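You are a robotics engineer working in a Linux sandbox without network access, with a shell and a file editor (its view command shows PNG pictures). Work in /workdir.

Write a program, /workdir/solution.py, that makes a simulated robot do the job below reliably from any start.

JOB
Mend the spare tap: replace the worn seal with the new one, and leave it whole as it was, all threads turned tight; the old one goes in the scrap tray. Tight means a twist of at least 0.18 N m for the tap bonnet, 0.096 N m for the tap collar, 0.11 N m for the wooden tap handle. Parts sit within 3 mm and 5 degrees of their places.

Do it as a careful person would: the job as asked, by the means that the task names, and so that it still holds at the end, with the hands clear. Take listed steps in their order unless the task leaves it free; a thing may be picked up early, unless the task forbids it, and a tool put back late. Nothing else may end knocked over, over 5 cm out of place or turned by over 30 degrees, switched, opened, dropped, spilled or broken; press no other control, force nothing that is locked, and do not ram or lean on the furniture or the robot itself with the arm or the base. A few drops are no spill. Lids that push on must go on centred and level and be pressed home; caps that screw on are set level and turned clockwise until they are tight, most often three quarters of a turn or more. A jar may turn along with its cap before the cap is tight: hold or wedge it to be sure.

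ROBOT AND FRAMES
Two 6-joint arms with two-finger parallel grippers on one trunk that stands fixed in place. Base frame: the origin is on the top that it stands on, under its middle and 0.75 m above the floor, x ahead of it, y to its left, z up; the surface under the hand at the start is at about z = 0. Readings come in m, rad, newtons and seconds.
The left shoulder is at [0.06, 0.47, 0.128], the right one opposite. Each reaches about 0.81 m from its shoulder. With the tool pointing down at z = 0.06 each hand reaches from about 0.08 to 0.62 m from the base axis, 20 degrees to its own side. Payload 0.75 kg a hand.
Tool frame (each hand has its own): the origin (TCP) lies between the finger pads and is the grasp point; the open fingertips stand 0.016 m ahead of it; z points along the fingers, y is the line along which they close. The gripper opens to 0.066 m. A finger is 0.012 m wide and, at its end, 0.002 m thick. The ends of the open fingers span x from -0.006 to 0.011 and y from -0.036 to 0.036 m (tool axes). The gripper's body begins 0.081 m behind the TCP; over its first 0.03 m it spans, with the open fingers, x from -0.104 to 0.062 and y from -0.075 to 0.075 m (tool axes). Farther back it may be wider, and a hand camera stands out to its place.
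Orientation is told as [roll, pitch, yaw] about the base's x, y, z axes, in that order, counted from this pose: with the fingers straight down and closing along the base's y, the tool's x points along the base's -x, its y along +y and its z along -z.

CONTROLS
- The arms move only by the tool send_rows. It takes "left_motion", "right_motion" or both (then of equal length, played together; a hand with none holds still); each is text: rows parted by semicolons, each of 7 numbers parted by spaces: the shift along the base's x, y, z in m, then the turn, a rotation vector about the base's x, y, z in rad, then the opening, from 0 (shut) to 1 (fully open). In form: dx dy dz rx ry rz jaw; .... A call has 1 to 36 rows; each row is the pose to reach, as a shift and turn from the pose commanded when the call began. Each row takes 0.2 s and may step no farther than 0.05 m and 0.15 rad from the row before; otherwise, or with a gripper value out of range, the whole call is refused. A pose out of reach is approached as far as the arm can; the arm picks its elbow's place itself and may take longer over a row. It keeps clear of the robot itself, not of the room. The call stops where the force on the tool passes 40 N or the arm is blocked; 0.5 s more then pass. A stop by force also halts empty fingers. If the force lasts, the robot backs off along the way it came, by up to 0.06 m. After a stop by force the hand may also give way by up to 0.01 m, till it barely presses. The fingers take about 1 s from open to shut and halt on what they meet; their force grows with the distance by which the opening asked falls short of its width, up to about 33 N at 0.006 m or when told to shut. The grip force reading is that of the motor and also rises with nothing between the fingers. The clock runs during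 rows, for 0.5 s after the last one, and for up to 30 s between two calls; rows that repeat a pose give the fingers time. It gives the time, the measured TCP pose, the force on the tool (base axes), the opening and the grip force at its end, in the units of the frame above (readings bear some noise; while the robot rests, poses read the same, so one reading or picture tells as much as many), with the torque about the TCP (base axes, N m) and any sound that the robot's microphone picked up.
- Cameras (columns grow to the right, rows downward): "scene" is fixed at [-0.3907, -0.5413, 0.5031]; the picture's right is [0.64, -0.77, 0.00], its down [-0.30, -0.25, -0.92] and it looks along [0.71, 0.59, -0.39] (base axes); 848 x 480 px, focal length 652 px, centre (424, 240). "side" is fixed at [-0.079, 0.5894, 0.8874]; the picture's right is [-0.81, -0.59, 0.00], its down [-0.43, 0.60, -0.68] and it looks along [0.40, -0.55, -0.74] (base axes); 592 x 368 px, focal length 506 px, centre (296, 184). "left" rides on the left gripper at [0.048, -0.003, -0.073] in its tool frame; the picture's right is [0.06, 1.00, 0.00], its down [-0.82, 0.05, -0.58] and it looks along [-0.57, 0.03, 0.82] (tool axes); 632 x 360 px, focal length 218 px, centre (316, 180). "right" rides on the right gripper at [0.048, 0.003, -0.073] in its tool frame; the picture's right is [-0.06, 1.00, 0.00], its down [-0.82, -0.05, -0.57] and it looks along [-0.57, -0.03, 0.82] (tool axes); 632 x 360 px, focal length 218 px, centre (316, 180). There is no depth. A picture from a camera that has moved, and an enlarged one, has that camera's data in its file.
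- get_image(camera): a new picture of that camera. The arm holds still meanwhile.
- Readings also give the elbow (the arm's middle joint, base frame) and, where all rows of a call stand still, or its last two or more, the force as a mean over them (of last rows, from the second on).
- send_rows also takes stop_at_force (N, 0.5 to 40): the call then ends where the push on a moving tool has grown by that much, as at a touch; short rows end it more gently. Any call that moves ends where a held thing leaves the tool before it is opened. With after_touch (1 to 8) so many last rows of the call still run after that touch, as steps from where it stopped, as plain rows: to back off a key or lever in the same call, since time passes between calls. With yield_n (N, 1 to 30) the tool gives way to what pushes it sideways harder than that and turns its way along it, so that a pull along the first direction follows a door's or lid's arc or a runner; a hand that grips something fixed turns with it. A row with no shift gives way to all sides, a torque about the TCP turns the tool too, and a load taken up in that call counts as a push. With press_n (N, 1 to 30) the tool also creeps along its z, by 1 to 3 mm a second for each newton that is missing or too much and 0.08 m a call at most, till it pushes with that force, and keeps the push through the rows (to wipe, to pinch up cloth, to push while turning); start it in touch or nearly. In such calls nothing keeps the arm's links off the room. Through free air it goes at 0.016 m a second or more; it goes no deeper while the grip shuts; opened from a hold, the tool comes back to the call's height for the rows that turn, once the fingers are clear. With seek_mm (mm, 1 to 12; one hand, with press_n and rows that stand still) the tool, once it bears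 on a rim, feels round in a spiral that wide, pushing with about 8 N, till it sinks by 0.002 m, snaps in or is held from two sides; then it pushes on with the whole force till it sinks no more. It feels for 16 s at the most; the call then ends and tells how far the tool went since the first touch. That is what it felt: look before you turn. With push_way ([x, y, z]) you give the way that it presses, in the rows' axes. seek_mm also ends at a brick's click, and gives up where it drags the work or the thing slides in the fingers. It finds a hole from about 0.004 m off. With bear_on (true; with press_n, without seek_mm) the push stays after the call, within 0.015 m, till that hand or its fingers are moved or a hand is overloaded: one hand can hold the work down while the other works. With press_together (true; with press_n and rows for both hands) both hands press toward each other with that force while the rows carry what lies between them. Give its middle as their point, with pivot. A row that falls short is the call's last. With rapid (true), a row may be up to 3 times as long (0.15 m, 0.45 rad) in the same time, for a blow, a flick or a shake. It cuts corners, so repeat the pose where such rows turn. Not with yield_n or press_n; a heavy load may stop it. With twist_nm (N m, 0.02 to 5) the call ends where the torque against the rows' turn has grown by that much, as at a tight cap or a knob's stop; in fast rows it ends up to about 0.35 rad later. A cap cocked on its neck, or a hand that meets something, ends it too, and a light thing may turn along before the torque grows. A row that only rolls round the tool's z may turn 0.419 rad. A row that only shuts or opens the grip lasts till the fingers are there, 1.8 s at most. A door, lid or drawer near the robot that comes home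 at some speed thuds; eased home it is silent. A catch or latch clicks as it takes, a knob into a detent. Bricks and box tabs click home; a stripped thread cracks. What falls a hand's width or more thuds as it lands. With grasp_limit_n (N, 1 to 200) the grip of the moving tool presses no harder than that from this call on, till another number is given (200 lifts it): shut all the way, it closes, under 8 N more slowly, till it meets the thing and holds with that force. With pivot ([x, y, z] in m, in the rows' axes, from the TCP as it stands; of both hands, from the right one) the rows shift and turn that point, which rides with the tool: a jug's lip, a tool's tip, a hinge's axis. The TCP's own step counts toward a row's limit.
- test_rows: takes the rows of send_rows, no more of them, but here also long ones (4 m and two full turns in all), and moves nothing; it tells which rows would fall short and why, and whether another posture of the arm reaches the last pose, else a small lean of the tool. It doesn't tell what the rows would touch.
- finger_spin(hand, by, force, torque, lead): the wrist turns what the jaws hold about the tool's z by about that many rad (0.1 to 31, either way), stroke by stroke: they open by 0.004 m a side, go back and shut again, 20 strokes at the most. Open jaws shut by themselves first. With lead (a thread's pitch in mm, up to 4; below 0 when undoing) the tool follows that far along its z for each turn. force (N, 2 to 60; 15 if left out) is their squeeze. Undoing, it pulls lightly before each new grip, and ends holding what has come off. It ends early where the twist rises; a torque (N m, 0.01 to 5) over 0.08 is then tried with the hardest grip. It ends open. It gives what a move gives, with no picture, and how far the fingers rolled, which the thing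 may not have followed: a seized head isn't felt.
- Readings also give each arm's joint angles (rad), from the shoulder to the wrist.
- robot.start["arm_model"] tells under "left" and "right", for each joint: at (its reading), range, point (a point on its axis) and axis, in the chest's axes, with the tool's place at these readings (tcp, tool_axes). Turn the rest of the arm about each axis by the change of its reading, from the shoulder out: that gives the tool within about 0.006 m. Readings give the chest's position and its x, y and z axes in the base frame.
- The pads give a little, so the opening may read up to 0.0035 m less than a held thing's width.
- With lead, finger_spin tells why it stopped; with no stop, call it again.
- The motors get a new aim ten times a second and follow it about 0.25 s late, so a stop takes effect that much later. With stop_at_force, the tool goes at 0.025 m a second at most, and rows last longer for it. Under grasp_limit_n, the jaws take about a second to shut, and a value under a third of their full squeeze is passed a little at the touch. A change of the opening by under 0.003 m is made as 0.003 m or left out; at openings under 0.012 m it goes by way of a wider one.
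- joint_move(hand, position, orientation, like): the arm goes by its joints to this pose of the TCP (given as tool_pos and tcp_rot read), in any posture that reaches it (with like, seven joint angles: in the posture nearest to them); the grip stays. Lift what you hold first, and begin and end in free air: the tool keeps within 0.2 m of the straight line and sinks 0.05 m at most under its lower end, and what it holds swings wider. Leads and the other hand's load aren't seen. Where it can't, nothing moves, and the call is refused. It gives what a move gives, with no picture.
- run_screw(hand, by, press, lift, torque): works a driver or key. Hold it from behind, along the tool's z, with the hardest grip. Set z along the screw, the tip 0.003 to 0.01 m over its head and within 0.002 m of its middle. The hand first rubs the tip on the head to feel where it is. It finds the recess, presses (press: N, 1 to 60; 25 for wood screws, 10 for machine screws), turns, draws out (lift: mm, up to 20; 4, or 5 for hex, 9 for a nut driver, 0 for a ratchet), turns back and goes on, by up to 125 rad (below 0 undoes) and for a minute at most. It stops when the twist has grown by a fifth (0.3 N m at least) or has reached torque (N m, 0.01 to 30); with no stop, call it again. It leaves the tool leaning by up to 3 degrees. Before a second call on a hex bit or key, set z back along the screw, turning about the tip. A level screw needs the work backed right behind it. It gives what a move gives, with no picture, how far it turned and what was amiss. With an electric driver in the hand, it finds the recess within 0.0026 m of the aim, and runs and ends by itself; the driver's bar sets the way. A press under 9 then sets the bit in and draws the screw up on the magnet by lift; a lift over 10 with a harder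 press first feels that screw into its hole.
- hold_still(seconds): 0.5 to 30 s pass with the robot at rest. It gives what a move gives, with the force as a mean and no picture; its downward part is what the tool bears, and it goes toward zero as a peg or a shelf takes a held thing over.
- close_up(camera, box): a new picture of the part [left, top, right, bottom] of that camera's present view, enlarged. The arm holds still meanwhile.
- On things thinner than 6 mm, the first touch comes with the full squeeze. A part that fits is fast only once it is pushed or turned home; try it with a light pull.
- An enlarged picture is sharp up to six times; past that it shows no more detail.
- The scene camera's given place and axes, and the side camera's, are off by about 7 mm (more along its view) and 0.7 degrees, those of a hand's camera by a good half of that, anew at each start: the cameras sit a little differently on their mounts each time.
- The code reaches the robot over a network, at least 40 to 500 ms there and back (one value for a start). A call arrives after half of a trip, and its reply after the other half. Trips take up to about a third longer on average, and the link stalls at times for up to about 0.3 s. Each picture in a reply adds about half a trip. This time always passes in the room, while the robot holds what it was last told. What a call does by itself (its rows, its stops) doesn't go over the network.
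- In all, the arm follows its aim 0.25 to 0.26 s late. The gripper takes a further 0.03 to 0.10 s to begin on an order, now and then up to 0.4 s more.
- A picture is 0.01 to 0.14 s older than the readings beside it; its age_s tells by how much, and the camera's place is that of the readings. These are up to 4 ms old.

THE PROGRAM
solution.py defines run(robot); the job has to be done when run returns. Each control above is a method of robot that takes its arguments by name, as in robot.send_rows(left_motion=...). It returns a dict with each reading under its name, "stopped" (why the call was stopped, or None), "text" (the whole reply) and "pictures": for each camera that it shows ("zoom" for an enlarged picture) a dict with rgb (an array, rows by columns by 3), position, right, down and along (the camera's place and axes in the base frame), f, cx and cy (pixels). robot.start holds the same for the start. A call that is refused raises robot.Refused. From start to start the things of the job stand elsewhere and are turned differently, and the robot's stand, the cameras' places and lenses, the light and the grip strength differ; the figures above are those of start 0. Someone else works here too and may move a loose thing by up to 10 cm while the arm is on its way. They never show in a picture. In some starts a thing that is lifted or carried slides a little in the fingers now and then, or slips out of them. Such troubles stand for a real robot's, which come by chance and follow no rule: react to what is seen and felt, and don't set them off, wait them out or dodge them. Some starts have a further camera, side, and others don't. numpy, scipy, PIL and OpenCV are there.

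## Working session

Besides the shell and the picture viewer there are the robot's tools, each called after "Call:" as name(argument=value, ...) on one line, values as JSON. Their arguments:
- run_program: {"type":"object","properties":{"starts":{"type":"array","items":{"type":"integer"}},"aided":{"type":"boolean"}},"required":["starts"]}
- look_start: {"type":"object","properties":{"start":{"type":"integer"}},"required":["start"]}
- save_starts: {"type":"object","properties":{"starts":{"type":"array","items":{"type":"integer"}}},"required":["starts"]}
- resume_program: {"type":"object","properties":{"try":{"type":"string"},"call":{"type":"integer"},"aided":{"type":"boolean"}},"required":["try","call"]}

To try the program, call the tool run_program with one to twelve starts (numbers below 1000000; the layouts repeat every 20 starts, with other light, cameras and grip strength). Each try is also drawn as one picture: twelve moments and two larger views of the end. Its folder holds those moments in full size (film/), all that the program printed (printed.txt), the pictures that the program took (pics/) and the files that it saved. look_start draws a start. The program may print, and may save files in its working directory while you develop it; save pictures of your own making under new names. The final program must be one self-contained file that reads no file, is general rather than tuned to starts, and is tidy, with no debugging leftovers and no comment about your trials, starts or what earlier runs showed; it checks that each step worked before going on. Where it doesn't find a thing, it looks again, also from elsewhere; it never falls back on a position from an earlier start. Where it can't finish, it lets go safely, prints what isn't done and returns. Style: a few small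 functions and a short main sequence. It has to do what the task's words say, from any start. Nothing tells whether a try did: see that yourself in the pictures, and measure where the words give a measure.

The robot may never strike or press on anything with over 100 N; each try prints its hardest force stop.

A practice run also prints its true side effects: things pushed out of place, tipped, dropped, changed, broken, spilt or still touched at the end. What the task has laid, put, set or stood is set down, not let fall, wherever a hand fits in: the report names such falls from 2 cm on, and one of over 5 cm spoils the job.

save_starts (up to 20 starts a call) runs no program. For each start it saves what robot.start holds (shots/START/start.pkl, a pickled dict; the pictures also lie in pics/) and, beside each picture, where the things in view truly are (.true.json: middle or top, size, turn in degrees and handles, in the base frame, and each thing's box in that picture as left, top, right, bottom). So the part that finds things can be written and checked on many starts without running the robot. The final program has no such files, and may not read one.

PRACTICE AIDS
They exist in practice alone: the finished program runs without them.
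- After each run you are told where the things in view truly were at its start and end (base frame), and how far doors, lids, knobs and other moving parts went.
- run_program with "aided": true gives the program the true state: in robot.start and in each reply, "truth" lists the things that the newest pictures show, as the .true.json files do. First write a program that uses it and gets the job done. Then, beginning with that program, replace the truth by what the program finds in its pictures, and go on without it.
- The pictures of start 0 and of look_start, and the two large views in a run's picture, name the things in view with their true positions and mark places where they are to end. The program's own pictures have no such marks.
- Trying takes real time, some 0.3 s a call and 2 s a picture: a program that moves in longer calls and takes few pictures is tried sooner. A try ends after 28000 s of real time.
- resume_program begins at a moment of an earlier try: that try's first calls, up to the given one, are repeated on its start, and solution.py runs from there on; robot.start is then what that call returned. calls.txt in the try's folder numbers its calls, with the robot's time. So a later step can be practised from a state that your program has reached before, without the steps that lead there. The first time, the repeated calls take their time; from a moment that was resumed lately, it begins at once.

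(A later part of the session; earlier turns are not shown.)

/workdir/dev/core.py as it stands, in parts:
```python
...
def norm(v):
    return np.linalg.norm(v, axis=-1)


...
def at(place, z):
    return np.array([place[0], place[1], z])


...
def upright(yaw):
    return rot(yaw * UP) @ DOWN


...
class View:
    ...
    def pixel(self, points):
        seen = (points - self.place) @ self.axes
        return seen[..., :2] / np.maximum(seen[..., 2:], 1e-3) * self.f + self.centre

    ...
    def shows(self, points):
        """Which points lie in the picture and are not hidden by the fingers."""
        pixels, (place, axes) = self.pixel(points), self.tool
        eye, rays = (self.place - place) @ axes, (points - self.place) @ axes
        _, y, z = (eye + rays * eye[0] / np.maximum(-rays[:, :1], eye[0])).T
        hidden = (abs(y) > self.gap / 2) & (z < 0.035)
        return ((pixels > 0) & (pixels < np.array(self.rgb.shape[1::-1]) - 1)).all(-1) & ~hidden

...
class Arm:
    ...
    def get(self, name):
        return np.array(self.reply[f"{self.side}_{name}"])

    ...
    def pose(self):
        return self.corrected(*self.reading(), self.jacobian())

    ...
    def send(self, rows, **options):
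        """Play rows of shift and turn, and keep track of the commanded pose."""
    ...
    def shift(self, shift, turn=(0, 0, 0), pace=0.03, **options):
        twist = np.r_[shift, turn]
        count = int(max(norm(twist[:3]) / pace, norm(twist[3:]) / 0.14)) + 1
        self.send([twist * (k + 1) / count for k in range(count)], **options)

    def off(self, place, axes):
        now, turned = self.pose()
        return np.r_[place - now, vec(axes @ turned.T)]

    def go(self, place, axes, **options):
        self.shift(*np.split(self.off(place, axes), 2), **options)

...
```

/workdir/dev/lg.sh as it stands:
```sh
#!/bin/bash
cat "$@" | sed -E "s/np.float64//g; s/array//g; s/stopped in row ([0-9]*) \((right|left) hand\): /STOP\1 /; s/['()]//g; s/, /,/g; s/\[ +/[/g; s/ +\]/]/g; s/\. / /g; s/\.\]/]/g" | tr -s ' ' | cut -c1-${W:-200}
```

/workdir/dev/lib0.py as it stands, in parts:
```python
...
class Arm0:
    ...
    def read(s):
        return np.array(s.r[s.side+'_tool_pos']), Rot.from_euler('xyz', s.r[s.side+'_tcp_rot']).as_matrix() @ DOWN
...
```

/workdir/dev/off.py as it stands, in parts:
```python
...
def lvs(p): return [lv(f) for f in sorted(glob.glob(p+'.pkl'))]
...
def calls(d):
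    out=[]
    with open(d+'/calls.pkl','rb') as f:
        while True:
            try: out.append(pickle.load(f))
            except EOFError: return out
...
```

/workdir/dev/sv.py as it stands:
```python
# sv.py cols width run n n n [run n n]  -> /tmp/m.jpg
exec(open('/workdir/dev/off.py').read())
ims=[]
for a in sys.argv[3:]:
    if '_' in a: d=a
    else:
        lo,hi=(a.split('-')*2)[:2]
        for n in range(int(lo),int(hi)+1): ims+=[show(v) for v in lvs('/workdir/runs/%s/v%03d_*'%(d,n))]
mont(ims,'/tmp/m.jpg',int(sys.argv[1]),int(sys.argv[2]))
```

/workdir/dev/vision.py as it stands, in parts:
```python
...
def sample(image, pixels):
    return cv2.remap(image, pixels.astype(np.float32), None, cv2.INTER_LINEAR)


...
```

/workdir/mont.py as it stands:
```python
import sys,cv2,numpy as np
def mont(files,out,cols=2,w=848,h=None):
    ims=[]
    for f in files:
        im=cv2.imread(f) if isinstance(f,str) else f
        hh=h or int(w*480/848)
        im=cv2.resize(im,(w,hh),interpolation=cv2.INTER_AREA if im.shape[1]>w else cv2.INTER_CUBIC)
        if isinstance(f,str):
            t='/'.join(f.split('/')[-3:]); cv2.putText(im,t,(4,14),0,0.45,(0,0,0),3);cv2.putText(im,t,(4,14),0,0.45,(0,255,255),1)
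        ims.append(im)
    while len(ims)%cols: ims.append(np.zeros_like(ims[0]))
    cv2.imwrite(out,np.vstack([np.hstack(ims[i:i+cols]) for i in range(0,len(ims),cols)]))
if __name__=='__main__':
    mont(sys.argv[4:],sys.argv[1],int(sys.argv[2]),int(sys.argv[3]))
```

```bash
cd /workdir; cat > /tmp/c.py <<'E'
exec(open('/workdir/dev/off.py').read())
def dump(d,a,b,side='right'):
    for n,k,kw,r in calls(d):
        if a<=n<=b:
            if k!='send_rows': print(n,k); continue
            m=kw.get(side+'_motion','')
            print(n,'t%.1f'%r['clock'],'rows',m.count(';')+1,'p',(np.array(r[side+'_tool_pos'])*1000).round().astype(int),'gap',r[side+'_finger_gap'],'g',r[side+'_grasp_force'],'F',r[side+'_force'],(r['stopped'] or '')[:150],'|'.join(l for l in r['text'].split('\n') if 'sound' in l or 'hear' in l))
E
cat > /tmp/a.py <<'E'
exec(open('/tmp/c.py').read())
dump('runs/023_start19',219,232); print(); dump('runs/023_start18',690,707)
E
python3 /tmp/a.py; cat runs/023_start19/calls.txt | sed -n 222,232p | cut -c1-200
```

```text
219 t298.4 rows 16 p [347 -75 153] gap 0.0219 g 31.5 F [0.6, 1.0, 9.5]  
220 t301.9 rows 14 p [346 -77 172] gap 0.0219 g 31.1 F [-3.5, -4.6, -2.7]  
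221 t302.8 rows 1 p [346 -76 178] gap 0.0219 g 31.4 F [-2.1, -4.6, -1.4]  
222 close_up
223 t304.1 rows 1 p [347 -76 206] gap 0.0219 g 31.4 F [-3.6, -4.9, -2.8]  
224 t306.4 rows 7 p [347 -74 204] gap 0.0219 g 31.0 F [-0.7, 0.0, -1.9]  
225 t308.8 rows 9 p [ 208 -272  211] gap 0.0219 g 30.8 F [1.5, 2.4, 0.8]  
226 t311.5 rows 9 p [ 301 -498  205] gap 0.0 g 23.9 F [-2.2, 1.1, -0.8] stopped in row 9 (right hand): the held thing left the tool; the commanded pose is now the measured one heard: thud
227 t312.8 rows 3 p [ 372 -503  203] gap 0.0 g 24.6 F [-2.9, 0.0, -1.0]  
228 t314.7 rows 6 p [ 380 -503   42] gap 0.0 g 24.1 F [0.8, -0.3, 1.5]  
229 t315.8 rows 2 p [ 377 -502   30] gap 0.0 g 24.7 F [1.2, -0.4, 2.0]  
230 t318.6 rows 11 p [ 378 -500   16] gap 0.0 g 24.3 F [1.1, 0.4, 4.5] stopped in row 11 (right hand): the force on the tool changed by as much as was asked; the commanded pose now lies on the row's line, as far along as  
231 t320.1 rows 1 p [ 375 -500   16] gap 0.0444 g 0.0 F [0.2, -0.3, -0.3]  
232 close_up

690 t766.1 rows 1 p [ 376 -501   17] gap 0.022 g 25.9 F [-0.8, -0.5, 0.9]  
691 t767.0 rows 1 p [ 375 -501   18] gap 0.022 g 26.1 F [-1.1, 0.4, -2.1]  
692 t768.1 rows 1 p [ 377 -502   22] gap 0.022 g 25.5 F [-1.7, -0.7, -3.0]  
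693 t768.9 rows 1 p [ 376 -502   23] gap 0.022 g 25.7 F [-0.2, -0.3, -3.3]  
694 t769.6 rows 1 p [ 376 -501   27] gap 0.022 g 25.7 F [-0.4, -0.2, -2.5]  
695 t770.5 rows 1 p [ 377 -501   31] gap 0.022 g 26.1 F [0.0, -0.1, -3.1]  
696 t771.2 rows 1 p [ 377 -502   32] gap 0.022 g 26.2 F [-0.1, -0.5, -3.0]  
697 t773.0 rows 6 p [ 381 -504  200] gap 0.0 g 20.5 F [0.7, 0.0, -2.2] stopped in row 6 (right hand): the held thing left the tool; the commanded pose is now the measured one heard: thud
698 t774.2 rows 3 p [ 309 -496  203] gap 0.0 g 20.7 F [3.0, -0.6, 0.4]  
699 t776.8 rows 10 p [ 175 -258  201] gap 0.0 g 20.9 F [-1.3, -2.9, -2.1]  
700 t778.2 rows 4 p [ 236 -163  200] gap 0.0 g 20.6 F [-1.8, -3.0, -2.2]  
701 t779.0 rows 1 p [ 238 -161  188] gap 0.0 g 20.3 F [-0.4, 0.9, 1.9]  
702 t780.9 rows 7 p [ 237 -163  182] gap 0.0 g 20.5 F [-1.2, -3.1, -1.9]  
703 t781.9 rows 2 p [ 228 -156  178] gap 0.0 g 20.3 F [1.3, 0.9, 0.8]  
704 t782.7 rows 1 p [ 224 -155  175] gap 0.0 g 20.9 F [0.7, 3.2, 1.1]  
705 close_up
706 close_up
707 close_up
222 303.0 s close_up
223 304.1 s send_rows
224 306.4 s send_rows
225 308.8 s send_rows
226 311.5 s send_rows
227 312.8 s send_rows
228 314.7 s send_rows
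229 315.8 s send_rows
230 318.6 s send_rows
231 320.1 s send_rows
232 320.2 s close_up
```

```bash
cd /workdir; python3 dev/sv.py 3 520 023_start14 33-36 023_start4 40 023_start11 40
```

```text
(no output)
```

View /tmp/m.jpg

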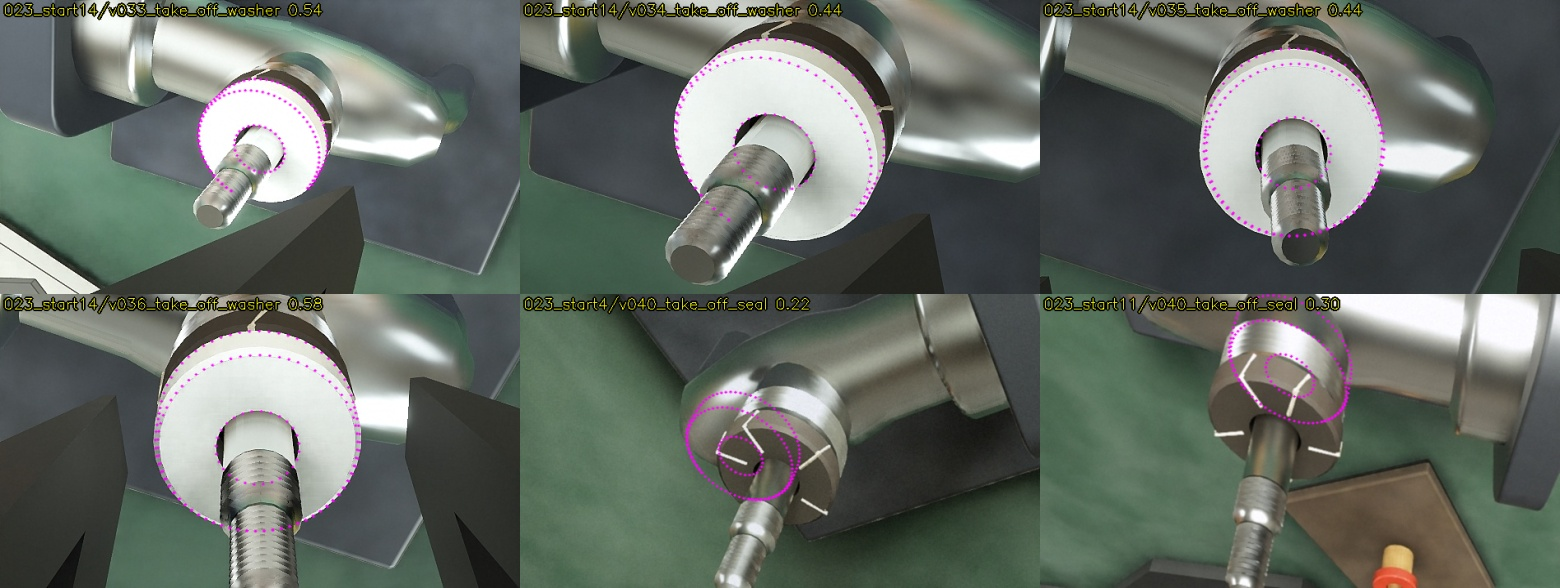

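```bash
cd /workdir
cp /tmp/c.py dev/c.py; cat > /tmp/a.py <<'E'
exec(open('/tmp/c.py').read())
for n,k,kw,r in calls('runs/023_start14'):
    if 334<=n<=343 and k=='send_rows': print(n,kw['right_motion'].split(';')[-1],r['right_tool_pos'],r['right_finger_gap'],r['right_force'],r['right_joint angles'])
E
python3 /tmp/a.py; for s in 14 19 4 7 18 11; do grep -h "clasp" runs/023_start$s/log.txt | W=110 dev/lg.sh | awk '{print}' | tail -3; done; grep -h "truth" runs/023_start14/log.txt
```

```text
335 -0.00253 0.00146 -0.00685 -0.01280 0.00645 0.00992 0.64394 [0.3293, -0.0219, 0.1797] 0.0426 [3.1, 4.0, 2.3] [1.026, 0.707, 0.0, 0.656, 0.009, 1.833, -0.026]
336  0.00101 -0.00055 -0.04480 0.00533 -0.00606 0.00226 0.64394 [0.3291, -0.022, 0.1304] 0.0426 [5.5, 7.8, 1.1] [1.026, 0.677, 0.0, 0.876, 0.009, 1.648, -0.037]
337 0.00000 0.00000 0.00000 0.00000 0.00000 0.00000 0.49242 [0.3293, -0.0221, 0.13] 0.0326 [5.0, 6.6, 1.3] [1.026, 0.672, 0.0, 0.885, 0.007, 1.639, -0.037]
338 0.00166 0.00123 0.00167 -0.00008 -0.00062 -0.00642 0.49242 [0.3294, -0.0226, 0.1312] 0.0326 [0.0, -0.9, -3.1] [1.026, 0.672, 0.0, 0.881, 0.007, 1.644, -0.033]
339 0.00063 0.00006 0.00032 -0.00260 0.00173 -0.00400 0.49242 [0.3296, -0.0225, 0.1316] 0.0326 [0.2, -0.5, -2.0] [1.026, 0.672, 0.0, 0.881, 0.007, 1.644, -0.031]
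340 0.00046 -0.00004 0.00022 -0.00295 0.00184 -0.00242 0.49242 [0.3296, -0.0224, 0.1352] 0.0326 [-1.4, -4.0, -1.3] [1.026, 0.672, 0.0, 0.869, 0.007, 1.656, -0.03]
342 0.00000 0.00000 0.00000 0.00000 0.00000 0.00000 0.00000 [0.3307, -0.0219, 0.1425] 0.0074 [0.1, 0.5, 2.5] [1.026, 0.674, 0.0, 0.843, 0.003, 1.674, -0.03]
343 -0.00228 -0.00009 0.00420 0.00457 -0.00277 0.00363 0.00000 [0.3307, -0.0219, 0.1425] 0.0074 [0.6, 2.2, -0.5] [1.026, 0.674, 0.0, 0.843, 0.003, 1.674, -0.028]
 clasp #279 p [334.2 -22.3 128.8] tilt [-0.2 -0.4] gap 0.0319 F [2.7 4.8 -0.1] T -0.04 q6 2.487 lead [0 -1 0] 
 clasp #288 p [334.2 -21.7 130.7] tilt [-0 -0.4] gap 0.0319 F [-1.1 -2.5 -2.3] T 0.0 q6 2.491 lead [0 0 0] 
 clasp #343 p [336.1 -15.6 144.5] tilt [0.3 -0.2] gap 0.0074 F [0.6 2.2 -0.5] T 0.01 q6 -0.028 lead [0 0 0] 
 clasp #199 p [349.8 -72.3 150.4] tilt [-0.3 -0.8] gap 0.0221 F [-0.9 -1.8 3.8] T 0.0 q6 2.48 lead [0 0 0] 
 clasp #209 p [349.6 -71.3 151] tilt [-0.2 -0] gap 0.0223 F [2 3.3 -0.1] T 0.0 q6 2.482 lead [0 0 0] 
 clasp #218 p [349.7 -71 152] tilt [0.1 0.1] gap 0.0223 F [0.9 3.3 5.7] T -0.06 q6 2.475 lead [0 0 1] 
 clasp #277 p [164.6 -64.6 125.6] tilt [0.1 0.1] gap 0.0319 F [0 -0.1 2] T -0.03 q6 2.492 lead [0 0 0] 
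 clasp #285 p [164.5 -64.2 126] tilt [-0.3 -0.5] gap 0.0319 F [-0.4 -3.8 -0.4] T -0.02 q6 2.482 lead [0 0 0] 
 clasp #338 p [163.4 -58.6 133.6] tilt [0.3 0.8] gap 0.0219 F [-1.3 -0.1 -0.2] T 0.04 q6 -0.033 lead [-1 1 0] 
 clasp #612 p [138.7 -0.4 126.1] tilt [-0 -0.3] gap 0.0316 F [0.4 1.8 -0.3] T -0.03 q6 -2.498 lead [0 0 0] 
 clasp #626 p [138.5 -0.3 124.7] tilt [-0 -0.7] gap 0.0316 F [0.7 2.9 4] T 0.0 q6 -2.478 lead [0 0 0] 
 clasp #637 p [139.1 0.1 123.4] tilt [-0.2 -0.1] gap 0.0316 F [-0.8 0.6 -0.2] T 0.02 q6 -2.494 lead [0 0 0] 
 clasp #651 p [244.2 -141.3 130.7] tilt [-0.5 -0.5] gap 0.0324 F [-1.9 -2.7 -1.3] T 0.03 q6 -2.464 lead [0 0 0
 clasp #661 p [243.6 -141.8 127.9] tilt [0 -0] gap 0.032 F [0 2.6 0.2] T 0.06 q6 -2.478 lead [0 0 0] 
 clasp #690 p [381.6 -498.9 20.7] tilt [0.7 0.1] gap 0.022 F [-0.8 -0.5 0.9] T 0.03 q6 -0.033 lead [0 0 0] 
 clasp #268 p [153.2 -148.8 129.6] tilt [-0 -0.6] gap 0.0316 F [0.5 0.2 2.5] T -0.05 q6 2.484 lead [0 0 0] 
 clasp #279 p [153.4 -148.5 130.5] tilt [-0.1 -0.3] gap 0.0327 F [0.7 2 -0.4] T -0.01 q6 2.477 lead [-1 0 0] 
 clasp #329 p [152.3 -142.5 137.9] tilt [0.1 0.6] gap 0.0213 F [0.6 1.6 0.1] T 0.02 q6 0.026 lead [0 0 0] 
   truth stand [325, -18, 76] -145.0/0
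   truth stand [325, -18, 76] -145.0/0 handle [324, -19, 214] 120.0/1
   truth stand [325, -18, 76] -145.0/0 handle [512, -518, 47] -86.0/0
   truth stand [325, -18, 76] -145.0/0 collar [323, -19, 169] -90.0/0
   truth stand [325, -18, 76] -145.0/0 collar [372, -498, 6] 65.0/0
   truth stand [325, -18, 76] -145.0/0 bonnet [325, -20, 172] -89.0/0
   truth stand [325, -18, 76] -145.0/0 bonnet [312, -498, 11] 65.0/0
   truth stand [325, -18, 76] -145.0/0 washer [324, -18, 121] -149.0/0
```

View /workdir/runs/023_start18/film.png

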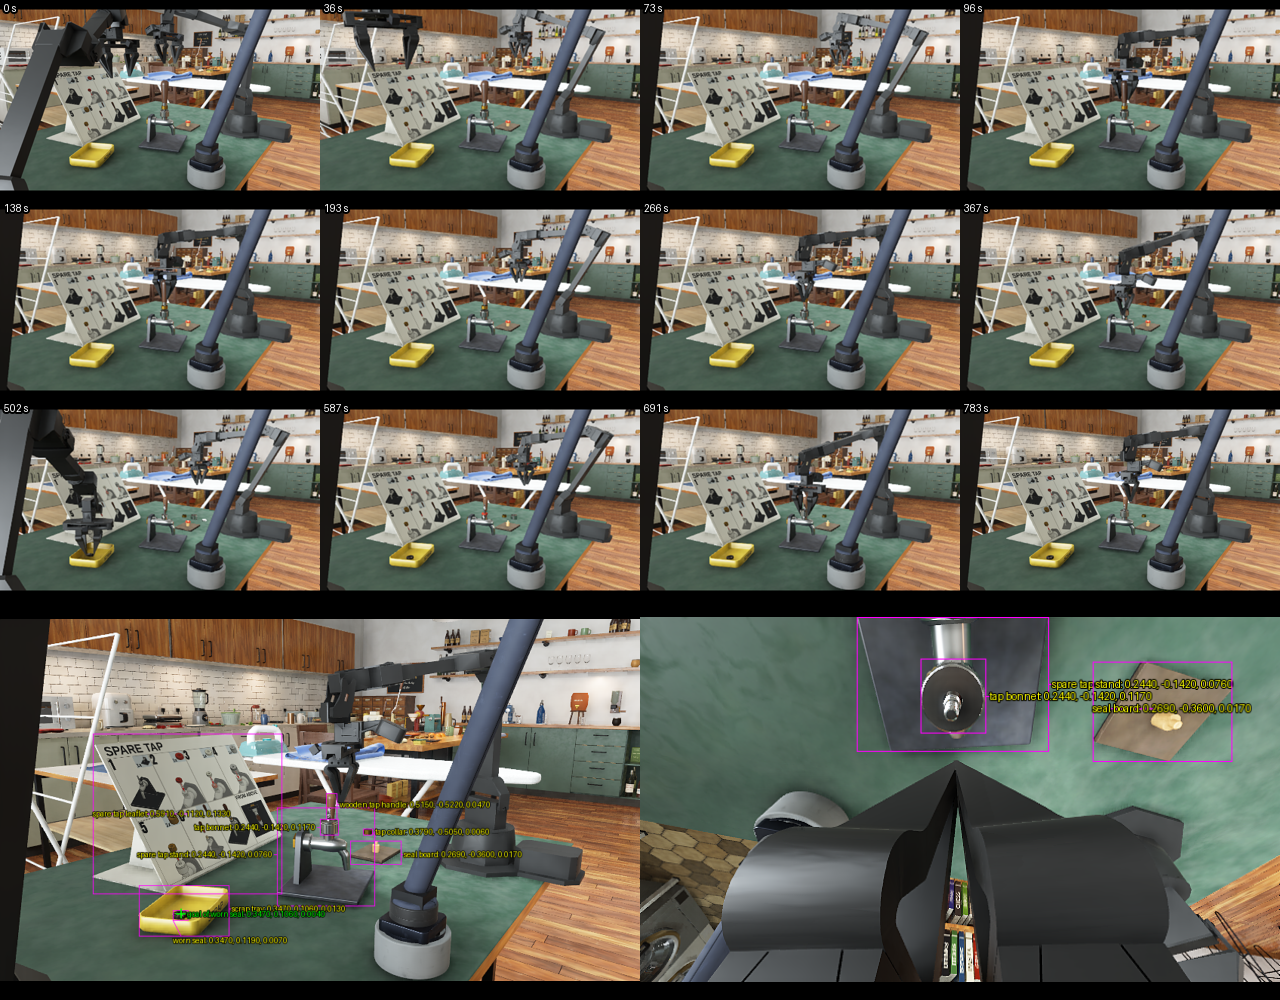

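```bash
cd /workdir; cat > /tmp/e.py <<'E'

def run(robot):
    arm=Arm(robot,'right')
    f=open('log.txt','w')
    def watch(tag,z0,n=14):
        out=[(arm.get('tool_pos')[2]-z0)*1000]
        for _ in range(n):
            arm.send([np.zeros(6)]); out.append((arm.get('tool_pos')[2]-z0)*1000)
        print(tag,' '.join('%.1f'%v for v in out),'| Fz',arm.get('force')[2],file=f,flush=True)
    arm.go(at(arm.pose()[0],.3),upright(0))
    arm.go(np.array([.3,-.5,.3]),upright(0))
    for r in (.53,.45):
        arm.go(np.array([.06+r,-.5,.18]),upright(0)); z=.18
        watch('r%.2f arrive'%r,z)
        for dz,pace in ((-.045,.03),(.045,.03),(-.045,.008),(.045,.008),(-.045,.003),(-.002,.01),(.002,.01),(.002,.01),(-.004,.01),(.047,.03)):
            arm.shift([0,0,dz],pace=pace); z+=dz
            watch('dz %d pace %d:'%(dz*1000,pace*1000),z)
E
cat dev/core.py /tmp/e.py > solution.py
```

```text
(no output)
```

Call:
run_program(starts=[14,34], aided=true)

```text
start 14: the program ran to its end; ended at 279 s after 332 calls; force stops 0; side effects: none; picture: runs/024_start14/film.png
truly, at the start (base frame, m): spare tap stand middle [0.325, -0.018, 0.076], turned -145.0 degrees; new seal middle [0.298, -0.221, 0.027], turned -76.0 degrees; tap bonnet middle [0.325, -0.018, 0.117], turned -145.0 degrees; tap collar middle [0.325, -0.018, 0.14], turned -145.0 degrees; wooden tap handle middle [0.325, -0.018, 0.193], turned -145.0 degrees; tap scrap top [0.306, 0.22, 0.004], turned -106.0 degrees; scrap tray middle [0.306, 0.22, 0.013], turned -106.0 degrees; seal board middle [0.298, -0.221, 0.017], turned -76.0 degrees; spare tap leaflet middle [0.593, -0.049, 0.133], turned -82.0 degrees
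truly, at the end (base frame, m): spare tap stand middle [0.325, -0.018, 0.076], turned -145.0 degrees; new seal middle [0.298, -0.221, 0.027], turned -76.0 degrees; tap bonnet middle [0.325, -0.018, 0.117], turned -145.0 degrees; tap collar middle [0.325, -0.018, 0.14], turned -145.0 degrees; wooden tap handle middle [0.325, -0.018, 0.193], turned -145.0 degrees; tap scrap top [0.306, 0.22, 0.004], turned -106.0 degrees; scrap tray middle [0.306, 0.22, 0.013], turned -106.0 degrees; spare tap leaflet middle [0.593, -0.049, 0.133], turned -82.0 degrees; seal board middle [0.298, -0.221, 0.017], turned -76.0 degrees

start 34: the program ran to its end; ended at 317 s after 332 calls; force stops 0; side effects: none; picture: runs/024_start34/film.png
truly, at the start (base frame, m): spare tap stand middle [0.325, -0.018, 0.076], turned -145.0 degrees; new seal middle [0.298, -0.221, 0.027], turned -76.0 degrees; tap bonnet middle [0.325, -0.018, 0.117], turned -145.0 degrees; tap collar middle [0.325, -0.018, 0.14], turned -145.0 degrees; wooden tap handle middle [0.325, -0.018, 0.193], turned -145.0 degrees; tap scrap top [0.306, 0.22, 0.004], turned -106.0 degrees; scrap tray middle [0.306, 0.22, 0.013], turned -106.0 degrees; seal board middle [0.298, -0.221, 0.017], turned -76.0 degrees; spare tap leaflet middle [0.593, -0.049, 0.133], turned -82.0 degrees
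truly, at the end (base frame, m): spare tap stand middle [0.325, -0.018, 0.076], turned -145.0 degrees; new seal middle [0.298, -0.221, 0.027], turned -76.0 degrees; tap bonnet middle [0.325, -0.018, 0.117], turned -145.0 degrees; tap collar middle [0.325, -0.018, 0.14], turned -145.0 degrees; wooden tap handle middle [0.325, -0.018, 0.193], turned -145.0 degrees; tap scrap top [0.306, 0.22, 0.004], turned -106.0 degrees; scrap tray middle [0.306, 0.22, 0.013], turned -106.0 degrees; seal board middle [0.298, -0.221, 0.017], turned -76.0 degrees; spare tap leaflet middle [0.593, -0.049, 0.133], turned -82.0 degrees
```

```bash
cd /workdir; cat runs/024_start14/log.txt; echo; cat runs/024_start34/log.txt
```

```text
r0.53 arrive -6.1 -5.4 -5.3 -5.3 -5.3 -5.3 -5.3 -5.3 -5.3 -5.3 -5.3 -5.3 -5.3 -5.3 -5.2 | Fz -0.9
dz -45 pace 30: -12.6 -12.9 -12.9 -12.8 -12.8 -12.8 -12.7 -12.7 -12.6 -12.6 -12.5 -12.5 -12.4 -12.4 -12.3 | Fz 0.6
dz 45 pace 30: -7.6 -7.4 -7.3 -7.3 -7.3 -7.3 -7.3 -7.3 -7.3 -7.3 -7.3 -7.3 -7.1 -7.2 -7.2 | Fz -1.3
dz -45 pace 8: -15.5 -15.4 -15.3 -15.3 -15.2 -15.1 -15.0 -15.0 -15.1 -15.0 -14.9 -14.8 -14.8 -14.7 -14.6 | Fz 0.7
dz 45 pace 8: -8.7 -8.4 -8.3 -8.2 -8.1 -8.0 -8.0 -7.9 -7.9 -7.8 -7.8 -7.7 -7.7 -7.7 -7.7 | Fz -1.5
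dz -45 pace 3: -15.0 -14.9 -14.8 -14.8 -14.8 -14.7 -14.7 -14.6 -14.5 -14.5 -14.2 -14.2 -14.1 -14.0 -13.9 | Fz 0.1
dz -2 pace 10: -13.3 -13.4 -13.4 -13.4 -13.4 -13.4 -13.3 -13.3 -13.3 -13.2 -13.2 -13.2 -13.1 -13.1 -13.0 | Fz 0.2
dz 2 pace 10: -14.9 -14.8 -14.7 -14.6 -14.5 -14.3 -14.2 -14.2 -14.1 -14.0 -13.9 -13.8 -13.7 -13.7 -13.4 | Fz 0.0
dz 2 pace 10: -14.1 -13.9 -13.7 -13.7 -13.5 -13.3 -13.2 -12.7 -12.6 -12.4 -12.3 -12.2 -12.1 -12.0 -11.9 | Fz -0.4
dz -4 pace 10: -8.8 -8.9 -9.0 -9.1 -9.2 -9.2 -9.3 -9.3 -9.1 -9.1 -9.1 -9.1 -9.1 -9.1 -9.1 | Fz 0.2
dz 47 pace 30: -7.3 -7.0 -7.0 -7.0 -6.9 -6.9 -6.9 -6.9 -6.9 -7.0 -7.0 -7.1 -7.2 -7.2 -7.3 | Fz 0.5
r0.45 arrive -5.0 -5.9 -5.8 -5.7 -5.7 -5.6 -5.6 -5.5 -5.4 -5.3 -5.2 -5.1 -5.0 -4.9 -4.8 | Fz 0.6
dz -45 pace 30: 5.3 4.8 4.7 4.6 4.4 4.3 4.1 4.0 3.8 3.7 3.6 3.4 3.3 3.2 3.1 | Fz 1.2
dz 45 pace 30: -9.0 -7.9 -7.6 -7.4 -7.1 -6.9 -7.0 -6.8 -6.6 -6.5 -5.8 -5.7 -5.5 -5.4 -5.3 | Fz 0.1
dz -45 pace 8: 4.7 4.4 4.2 4.2 4.0 3.9 3.7 3.5 3.4 3.3 3.2 3.1 3.0 2.9 2.8 | Fz 1.3
dz 45 pace 8: -9.2 -8.8 -8.4 -8.0 -7.7 -7.4 -7.2 -7.0 -6.7 -6.4 -6.2 -5.9 -5.9 -5.7 -5.5 | Fz -0.5
dz -45 pace 3: 6.1 6.0 5.8 5.6 5.2 5.0 4.9 4.7 4.6 4.5 4.4 4.3 4.2 4.1 4.1 | Fz 0.1
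dz -2 pace 10: 5.8 5.6 5.5 5.3 5.0 4.8 4.7 4.5 4.4 4.3 4.1 4.0 3.9 4.0 3.9 | Fz 0.8
dz 2 pace 10: 1.8 1.7 1.7 1.7 1.7 1.6 1.6 1.6 1.6 1.5 1.5 1.5 1.5 1.5 1.4 | Fz -0.3
dz 2 pace 10: -0.4 -0.2 -0.1 0.0 0.1 0.3 0.4 0.5 0.6 0.7 0.8 0.8 0.7 0.7 0.8 | Fz 0.0
dz -4 pace 10: 4.9 4.7 4.5 4.4 4.2 4.1 4.0 3.9 3.8 3.7 3.7 3.6 3.5 3.4 3.3 | Fz 0.7
dz 47 pace 30: -8.8 -7.3 -7.0 -6.9 -6.6 -6.3 -6.0 -5.8 -5.3 -5.1 -4.9 -4.7 -4.5 -4.3 -4.0 | Fz -1.2

r0.53 arrive -5.0 -4.9 -4.8 -4.8 -4.8 -4.7 -4.7 -4.7 -4.7 -4.7 -4.7 -4.8 -4.8 -4.8 -4.8 | Fz -0.7
dz -45 pace 30: -5.4 -6.2 -6.3 -6.4 -6.5 -6.6 -6.7 -6.7 -6.8 -6.9 -6.9 -7.0 -7.1 -7.1 -7.2 | Fz 0.2
dz 45 pace 30: -6.4 -5.7 -5.7 -5.6 -5.5 -5.5 -5.5 -5.4 -5.4 -5.4 -5.4 -5.4 -5.4 -5.4 -5.6 | Fz 0.3
dz -45 pace 8: -7.6 -7.8 -7.8 -7.9 -8.0 -8.1 -8.1 -8.1 -8.1 -8.1 -8.2 -8.2 -8.2 -8.2 -8.2 | Fz 0.5
dz 45 pace 8: -9.2 -8.9 -8.8 -8.8 -8.7 -8.5 -8.4 -8.3 -8.2 -8.1 -8.0 -7.9 -7.8 -7.7 -7.7 | Fz -0.5
dz -45 pace 3: -7.3 -7.5 -7.5 -7.6 -7.7 -7.8 -7.8 -7.6 -7.6 -7.6 -7.7 -7.7 -7.7 -7.7 -7.8 | Fz 0.6
dz -2 pace 10: -5.7 -5.8 -6.0 -6.1 -6.2 -6.4 -6.5 -6.6 -6.7 -6.7 -6.8 -6.9 -6.9 -7.0 -7.0 | Fz -0.3
dz 2 pace 10: -9.1 -9.0 -8.9 -8.9 -8.8 -8.7 -8.7 -8.6 -8.6 -8.5 -8.5 -8.4 -8.4 -8.3 -8.3 | Fz -0.2
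dz 2 pace 10: -10.3 -10.1 -9.9 -9.5 -9.3 -9.2 -9.1 -9.0 -9.0 -9.1 -9.0 -8.9 -8.9 -8.8 -8.8 | Fz -0.4
dz -4 pace 10: -7.2 -7.3 -7.4 -7.5 -7.5 -7.6 -7.6 -7.7 -7.7 -7.7 -7.7 -7.8 -7.8 -7.8 -7.8 | Fz 0.2
dz 47 pace 30: -4.2 -3.9 -3.9 -3.8 -3.8 -3.8 -3.8 -3.8 -3.4 -3.4 -3.4 -3.4 -3.4 -3.4 -3.5 | Fz 0.0
r0.45 arrive -8.6 -9.5 -9.4 -9.4 -9.3 -9.2 -9.2 -9.2 -9.1 -9.0 -8.9 -8.8 -8.7 -8.5 -8.5 | Fz 0.5
dz -45 pace 30: 0.4 -0.1 -0.2 -0.4 -0.5 -0.6 -0.7 -0.8 -0.9 -1.0 -1.1 -1.2 -1.2 -1.2 -1.3 | Fz 0.2
dz 45 pace 30: -12.7 -11.7 -11.4 -11.0 -10.5 -10.2 -9.9 -9.7 -9.4 -9.2 -9.0 -8.7 -8.6 -8.4 -8.2 | Fz -1.1
dz -45 pace 8: 5.2 4.9 4.7 4.2 4.0 3.8 2.3 2.1 1.9 1.8 1.4 1.3 1.2 1.1 1.0 | Fz 0.5
dz 45 pace 8: -12.8 -12.3 -12.0 -11.7 -11.1 -10.8 -10.6 -10.3 -10.0 -9.7 -9.5 -9.3 -9.1 -8.6 -8.4 | Fz -0.8
dz -45 pace 3: 4.1 3.8 3.6 3.4 3.2 3.0 2.8 2.6 2.5 2.3 2.2 2.0 1.9 1.8 1.7 | Fz 0.4
dz -2 pace 10: 3.6 3.4 3.3 3.2 3.1 2.9 2.8 2.7 2.3 2.1 2.0 1.9 1.8 1.9 1.9 | Fz 0.7
dz 2 pace 10: -0.2 -0.2 -0.2 -0.2 -0.3 -0.3 -0.3 -0.3 -0.3 -0.4 -0.4 -0.4 -0.4 -0.4 -0.4 | Fz -0.1
dz 2 pace 10: -2.5 -2.4 -2.2 -2.1 -2.0 -1.9 -1.8 -1.7 -1.6 -1.6 -1.5 -1.4 -1.4 -1.4 -1.4 | Fz 0.1
dz -4 pace 10: 2.6 2.4 2.2 2.1 2.1 1.9 1.8 1.6 1.5 1.4 1.2 1.1 1.0 0.9 0.8 | Fz 0.8
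dz 47 pace 30: -12.0 -11.4 -11.0 -10.6 -10.2 -9.9 -9.5 -9.1 -8.8 -8.6 -8.4 -8.1 -7.8 -7.5 -7.3 | Fz -0.4
```

```bash
cd /workdir; cat > /tmp/a.py <<'E'
exec(open('/tmp/c.py').read())
for s in (14,19,4,7,18,11):
    C=[c for c in calls('runs/023_start%d'%s) if c[1]=='send_rows']
    out=[]
    for (n0,_,_,r0),(n,_,kw,r) in zip(C,C[1:]):
        if 'grasp_limit_n' in kw and 'right_motion' in kw: out.append('%d:%.1f'%(n,(r['right_tool_pos'][2]-r0['right_tool_pos'][2])*1000))
    print(s,' '.join(out))
C=calls('runs/023_start14'); cmd=None
for n,k,kw,r in C:
    if k!='send_rows' or 'right_motion' not in kw: continue
    row=np.array(kw['right_motion'].split(';')[-1].split(),float)
    if r['stopped']: cmd=np.array(r['right_tool_pos'])
    elif cmd is not None: cmd=cmd+row[:3]
    if 318<=n<=343: print(n,(cmd*1000).round(1),((r['right_tool_pos']-cmd)*1000).round(1),r['right_joint angles'],r['right_elbow'],r['clock'])
print([c for c in C if c[0]==340][0][3]['text'][:300])
E
python3 /tmp/a.py
```

```text
14 87:-0.4 98:0.0 106:1.0 120:-0.1 129:-2.1 143:0.2 187:1.6 197:0.7 206:2.1 215:-0.2 257:1.1 269:-0.4 278:0.0 287:0.1 342:7.3
19 94:0.0 105:1.9 114:2.8 123:3.1 132:-0.1 142:1.4 185:0.0 198:-0.3 208:0.2 217:0.1
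4 88:0.2 100:-0.1 112:0.7 123:0.3 132:0.1 142:0.8 182:0.0 191:0.1 202:-0.3 210:0.6 256:0.1 267:-0.5 276:-0.3 284:0.9 337:0.3
7 87:0.4 97:0.2 107:1.2 115:-0.1 126:-0.3 139:0.4 184:0.3 192:0.5 202:0.5 211:2.1 257:0.4 267:0.8 276:1.0 289:0.3 338:0.0 428:-0.2 492:-0.1 555:-0.6 611:1.4 625:0.1 636:0.4
18 95:0.4 103:-0.1 113:0.2 122:0.3 130:0.2 140:0.1 189:-0.1 197:0.6 207:0.3 217:0.0 266:0.1 274:0.1 285:1.1 297:-0.4 306:-0.9 314:-0.4 366:-0.2 459:-0.1 524:-0.7 585:-0.3 638:0.1 650:-0.1 660:0.1 689:-0.5
11 84:-0.4 92:0.7 101:1.7 111:-0.8 119:0.4 127:1.6 164:0.1 173:0.4 183:-0.1 191:-0.1 235:0.1 244:0.7 258:-0.2 267:0.3 278:0.3 328:-0.2
318 [ 314.3 -496.8   19.7] [0. 0. 0.] [-0.113, -0.033, 0.0, 2.382, 0.014, 0.831, -0.035] [0.1089, -0.476, 0.4298] 396.1
319 [ 314.3 -496.8   19.7] [0.  0.  0.1] [-0.113, -0.033, 0.0, 2.382, 0.014, 0.833, -0.035] [0.1089, -0.476, 0.4298] 398.0
321 [ 314.3 -496.8   39.7] [-5.5  1.  -3.9] [-0.113, -0.077, 0.0, 2.361, 0.014, 0.922, -0.035] [0.096, -0.474, 0.4319] 399.0
322 [ 314.3 -496.8  208.4] [-1.6 -0.4 -6.7] [-0.117, -0.298, 0.0, 1.974, 0.012, 1.532, -0.033] [0.0289, -0.4658, 0.4322] 400.8
323 [ 273.7 -467.5  211.2] [ 2.8 -1.2  0.3] [-0.002, -0.454, 0.0, 2.066, 0.009, 1.555, -0.028] [-0.018, -0.4699, 0.4239] 401.8
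324 [ 269.1 -467.5  204.1] [ 1.7 -0.9  0.4] [0.003, -0.457, 0.0, 2.093, 0.005, 1.555, -0.028] [-0.0192, -0.4699, 0.4228] 402.6
325 [ 269.1 -467.5  204.1] [ 1.2 -0.7 -0.1] [0.005, -0.459, 0.0, 2.094, 0.003, 1.555, -0.026] [-0.0192, -0.4699, 0.4228] 403.6
326 [ 269.1 -467.5  204.7] [ 0.9 -0.6 -0.5] [0.005, -0.459, 0.0, 2.096, 0.003, 1.555, -0.026] [-0.0192, -0.4699, 0.4228] 404.4
327 [ 301.  -467.5  205.2] [-3.7 -0.3 -2.5] [0.003, -0.361, 0.0, 2.025, 0.007, 1.536, -0.026] [0.009, -0.4701, 0.43] 405.4
328 [ 167.  -244.7  207. ] [ 0.  -3.9 -1.7] [1.112, -0.34, 0.0, 1.997, 0.01, 1.531, -0.028] [0.0409, -0.5089, 0.4308] 407.8
329 [292.7   4.7 206.1] [-0.9 -1.  -5.7] [1.114, 0.791, 0.0, 0.429, 0.009, 1.969, 0.051] [0.1731, -0.2411, 0.2967] 410.4
330 [293.7   1.6 184.7] [  0.4  -0.  -17.6] [1.107, 0.731, 0.0, 0.654, 0.009, 1.822, 0.052] [0.1701, -0.2509, 0.3109] 411.2
333 [329.3 -23.1 198.9] [  3.1   0.2 -17.5] [1.019, 0.709, 0.0, 0.646, 0.009, 1.838, -0.026] [0.186, -0.2647, 0.317] 412.6
335 [326.8 -21.6 192. ] [  2.5  -0.3 -12.3] [1.026, 0.707, 0.0, 0.656, 0.009, 1.833, -0.026] [0.184, -0.2639, 0.3171] 413.9
336 [327.8 -22.2 147.2] [  1.3   0.2 -16.8] [1.026, 0.677, 0.0, 0.876, 0.009, 1.648, -0.037] [0.181, -0.27, 0.325] 414.9
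337 [327.8 -22.2 147.2] [  1.5   0.1 -17.2] [1.026, 0.672, 0.0, 0.885, 0.007, 1.639, -0.037] [0.1809, -0.27, 0.3259] 415.9
338 [329.4 -21.  148.9] [ -0.   -1.6 -17.7] [1.026, 0.672, 0.0, 0.881, 0.007, 1.644, -0.033] [0.1809, -0.27, 0.3259] 416.9
339 [330.1 -20.9 149.2] [ -0.5  -1.6 -17.6] [1.026, 0.672, 0.0, 0.881, 0.007, 1.644, -0.031] [0.1809, -0.27, 0.3259] 417.7
340 [330.5 -20.9 149.5] [ -0.9  -1.5 -14.3] [1.026, 0.672, 0.0, 0.869, 0.007, 1.656, -0.03] [0.1809, -0.27, 0.3259] 418.6
342 [330.5 -20.9 149.5] [ 0.2 -1.  -7. ] [1.026, 0.674, 0.0, 0.843, 0.003, 1.674, -0.03] [0.1809, -0.27, 0.3259] 420.0
343 [328.3 -21.  153.7] [  2.4  -0.9 -11.2] [1.026, 0.674, 0.0, 0.843, 0.003, 1.674, -0.028] [0.1809, -0.27, 0.3259] 420.8
clock: 418.6
left_tool_pos: [0.279, 0.4835, 0.302]
left_tcp_rot: [0.042, -0.004, 0.051]
left_force: [-0.4, 0.2, 0.1]
left_torque: [0.02, 0.05, -0.01]
left_finger_gap: 0.066
left_grasp_force: 0.1
left_joint angles: [-0.024, -0.431, 0.0, 1.745, -0.044, 1.826, 0.016]
left_elbow: [-0.011, 0.4681, 0.4249
```

```bash
cd /workdir; ls runs/014_start0 | tr '\n' ' ' | cut -c1-900; cat > /tmp/g.py <<'E'
exec(open('/workdir/dev/off.py').read())
CELL=0.002
GROUND=np.stack(np.meshgrid(np.arange(-0.05,0.7,CELL),np.arange(-0.75,0.75,CELL),[0.008],indexing='ij'),-1)[:,:,0]
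def ground_map(views,ground=GROUND):
    layers=[]
    for view in views:
        colours=sample(view.rgb,view.pixel(ground)).astype(np.uint16)
        ray=ground-view.place
        seen=view.shows(ground.reshape(-1,3)).reshape(ground.shape[:2])&(norm(ray[...,:2])<-1.4*ray[...,2])
        layers.append(np.where(seen[...,None],colours,999))
    layers=np.sort(layers,0); count=(layers<999).sum(0,keepdims=True)
    return (np.take_along_axis(layers,count//2,0)[0]*(count[0]>1)).astype(np.uint8),count[0,...,0]
if __name__=='__main__':
  ims=[]
  for s in (4,14,18):
    V=lvs('runs/014_start%d/v0[012]*'%s)
    for vs in (V[:14],V[14:28]):
        t=time.time(); m,c=ground_map(vs); print(time.time()-t)
        ims.append(np.ascontiguousarray(m[::-1,::-1,::-1]))
  mont(ims,'/tmp/m.jpg',2,750)
E
python3 /tmp/g.py
```

```text
calls.pkl calls.txt film film.png log.txt pics printed.txt solution.py v001_L.jpg v001_L.pkl v002_L.jpg v002_L.pkl v003_L.jpg v003_L.pkl v004_L.jpg v004_L.pkl v005_L.jpg v005_L.pkl v006_L.jpg v006_L.pkl v007_L.jpg v007_L.pkl v008_L.jpg v008_L.pkl v009_L.jpg v009_L.pkl v010_L.jpg v010_L.pkl v011_L.jpg v011_L.pkl v012_L.jpg v012_L.pkl v013_L.jpg v013_L.pkl v014_L.jpg v014_L.pkl v015_R.jpg v015_R.pkl v016_R.jpg v016_R.pkl v017_R.jpg v017_R.pkl v018_R.jpg v018_R.pkl v019_R.jpg v019_R.pkl v020_R.jpg v020_R.pkl v021_R.jpg v021_R.pkl v022_R.jpg v022_R.pkl v023_R.jpg v023_R.pkl v024_R.jpg v024_R.pkl v025_R.jpg v025_R.pkl v026_R.jpg v026_R.pkl v027_R.jpg v027_R.pkl v028_R.jpg v028_R.pkl v029_home.jpg v029_home.pkl v030_park.jpg v030_park.pkl v031_seal.jpg v031_seal.pkl v032_seal.jpg v032_seal.pkl v033_seal.jpg v033_seal.pkl v034_tap.jpg v034_tap.pkl v035_tap.jpg v035_tap.pkl v036_tap.jpg v036_tap
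0.7369916439056396
0.6112210750579834
0.6103122234344482
0.6078395843505859
0.6480190753936768
0.6398024559020996
```

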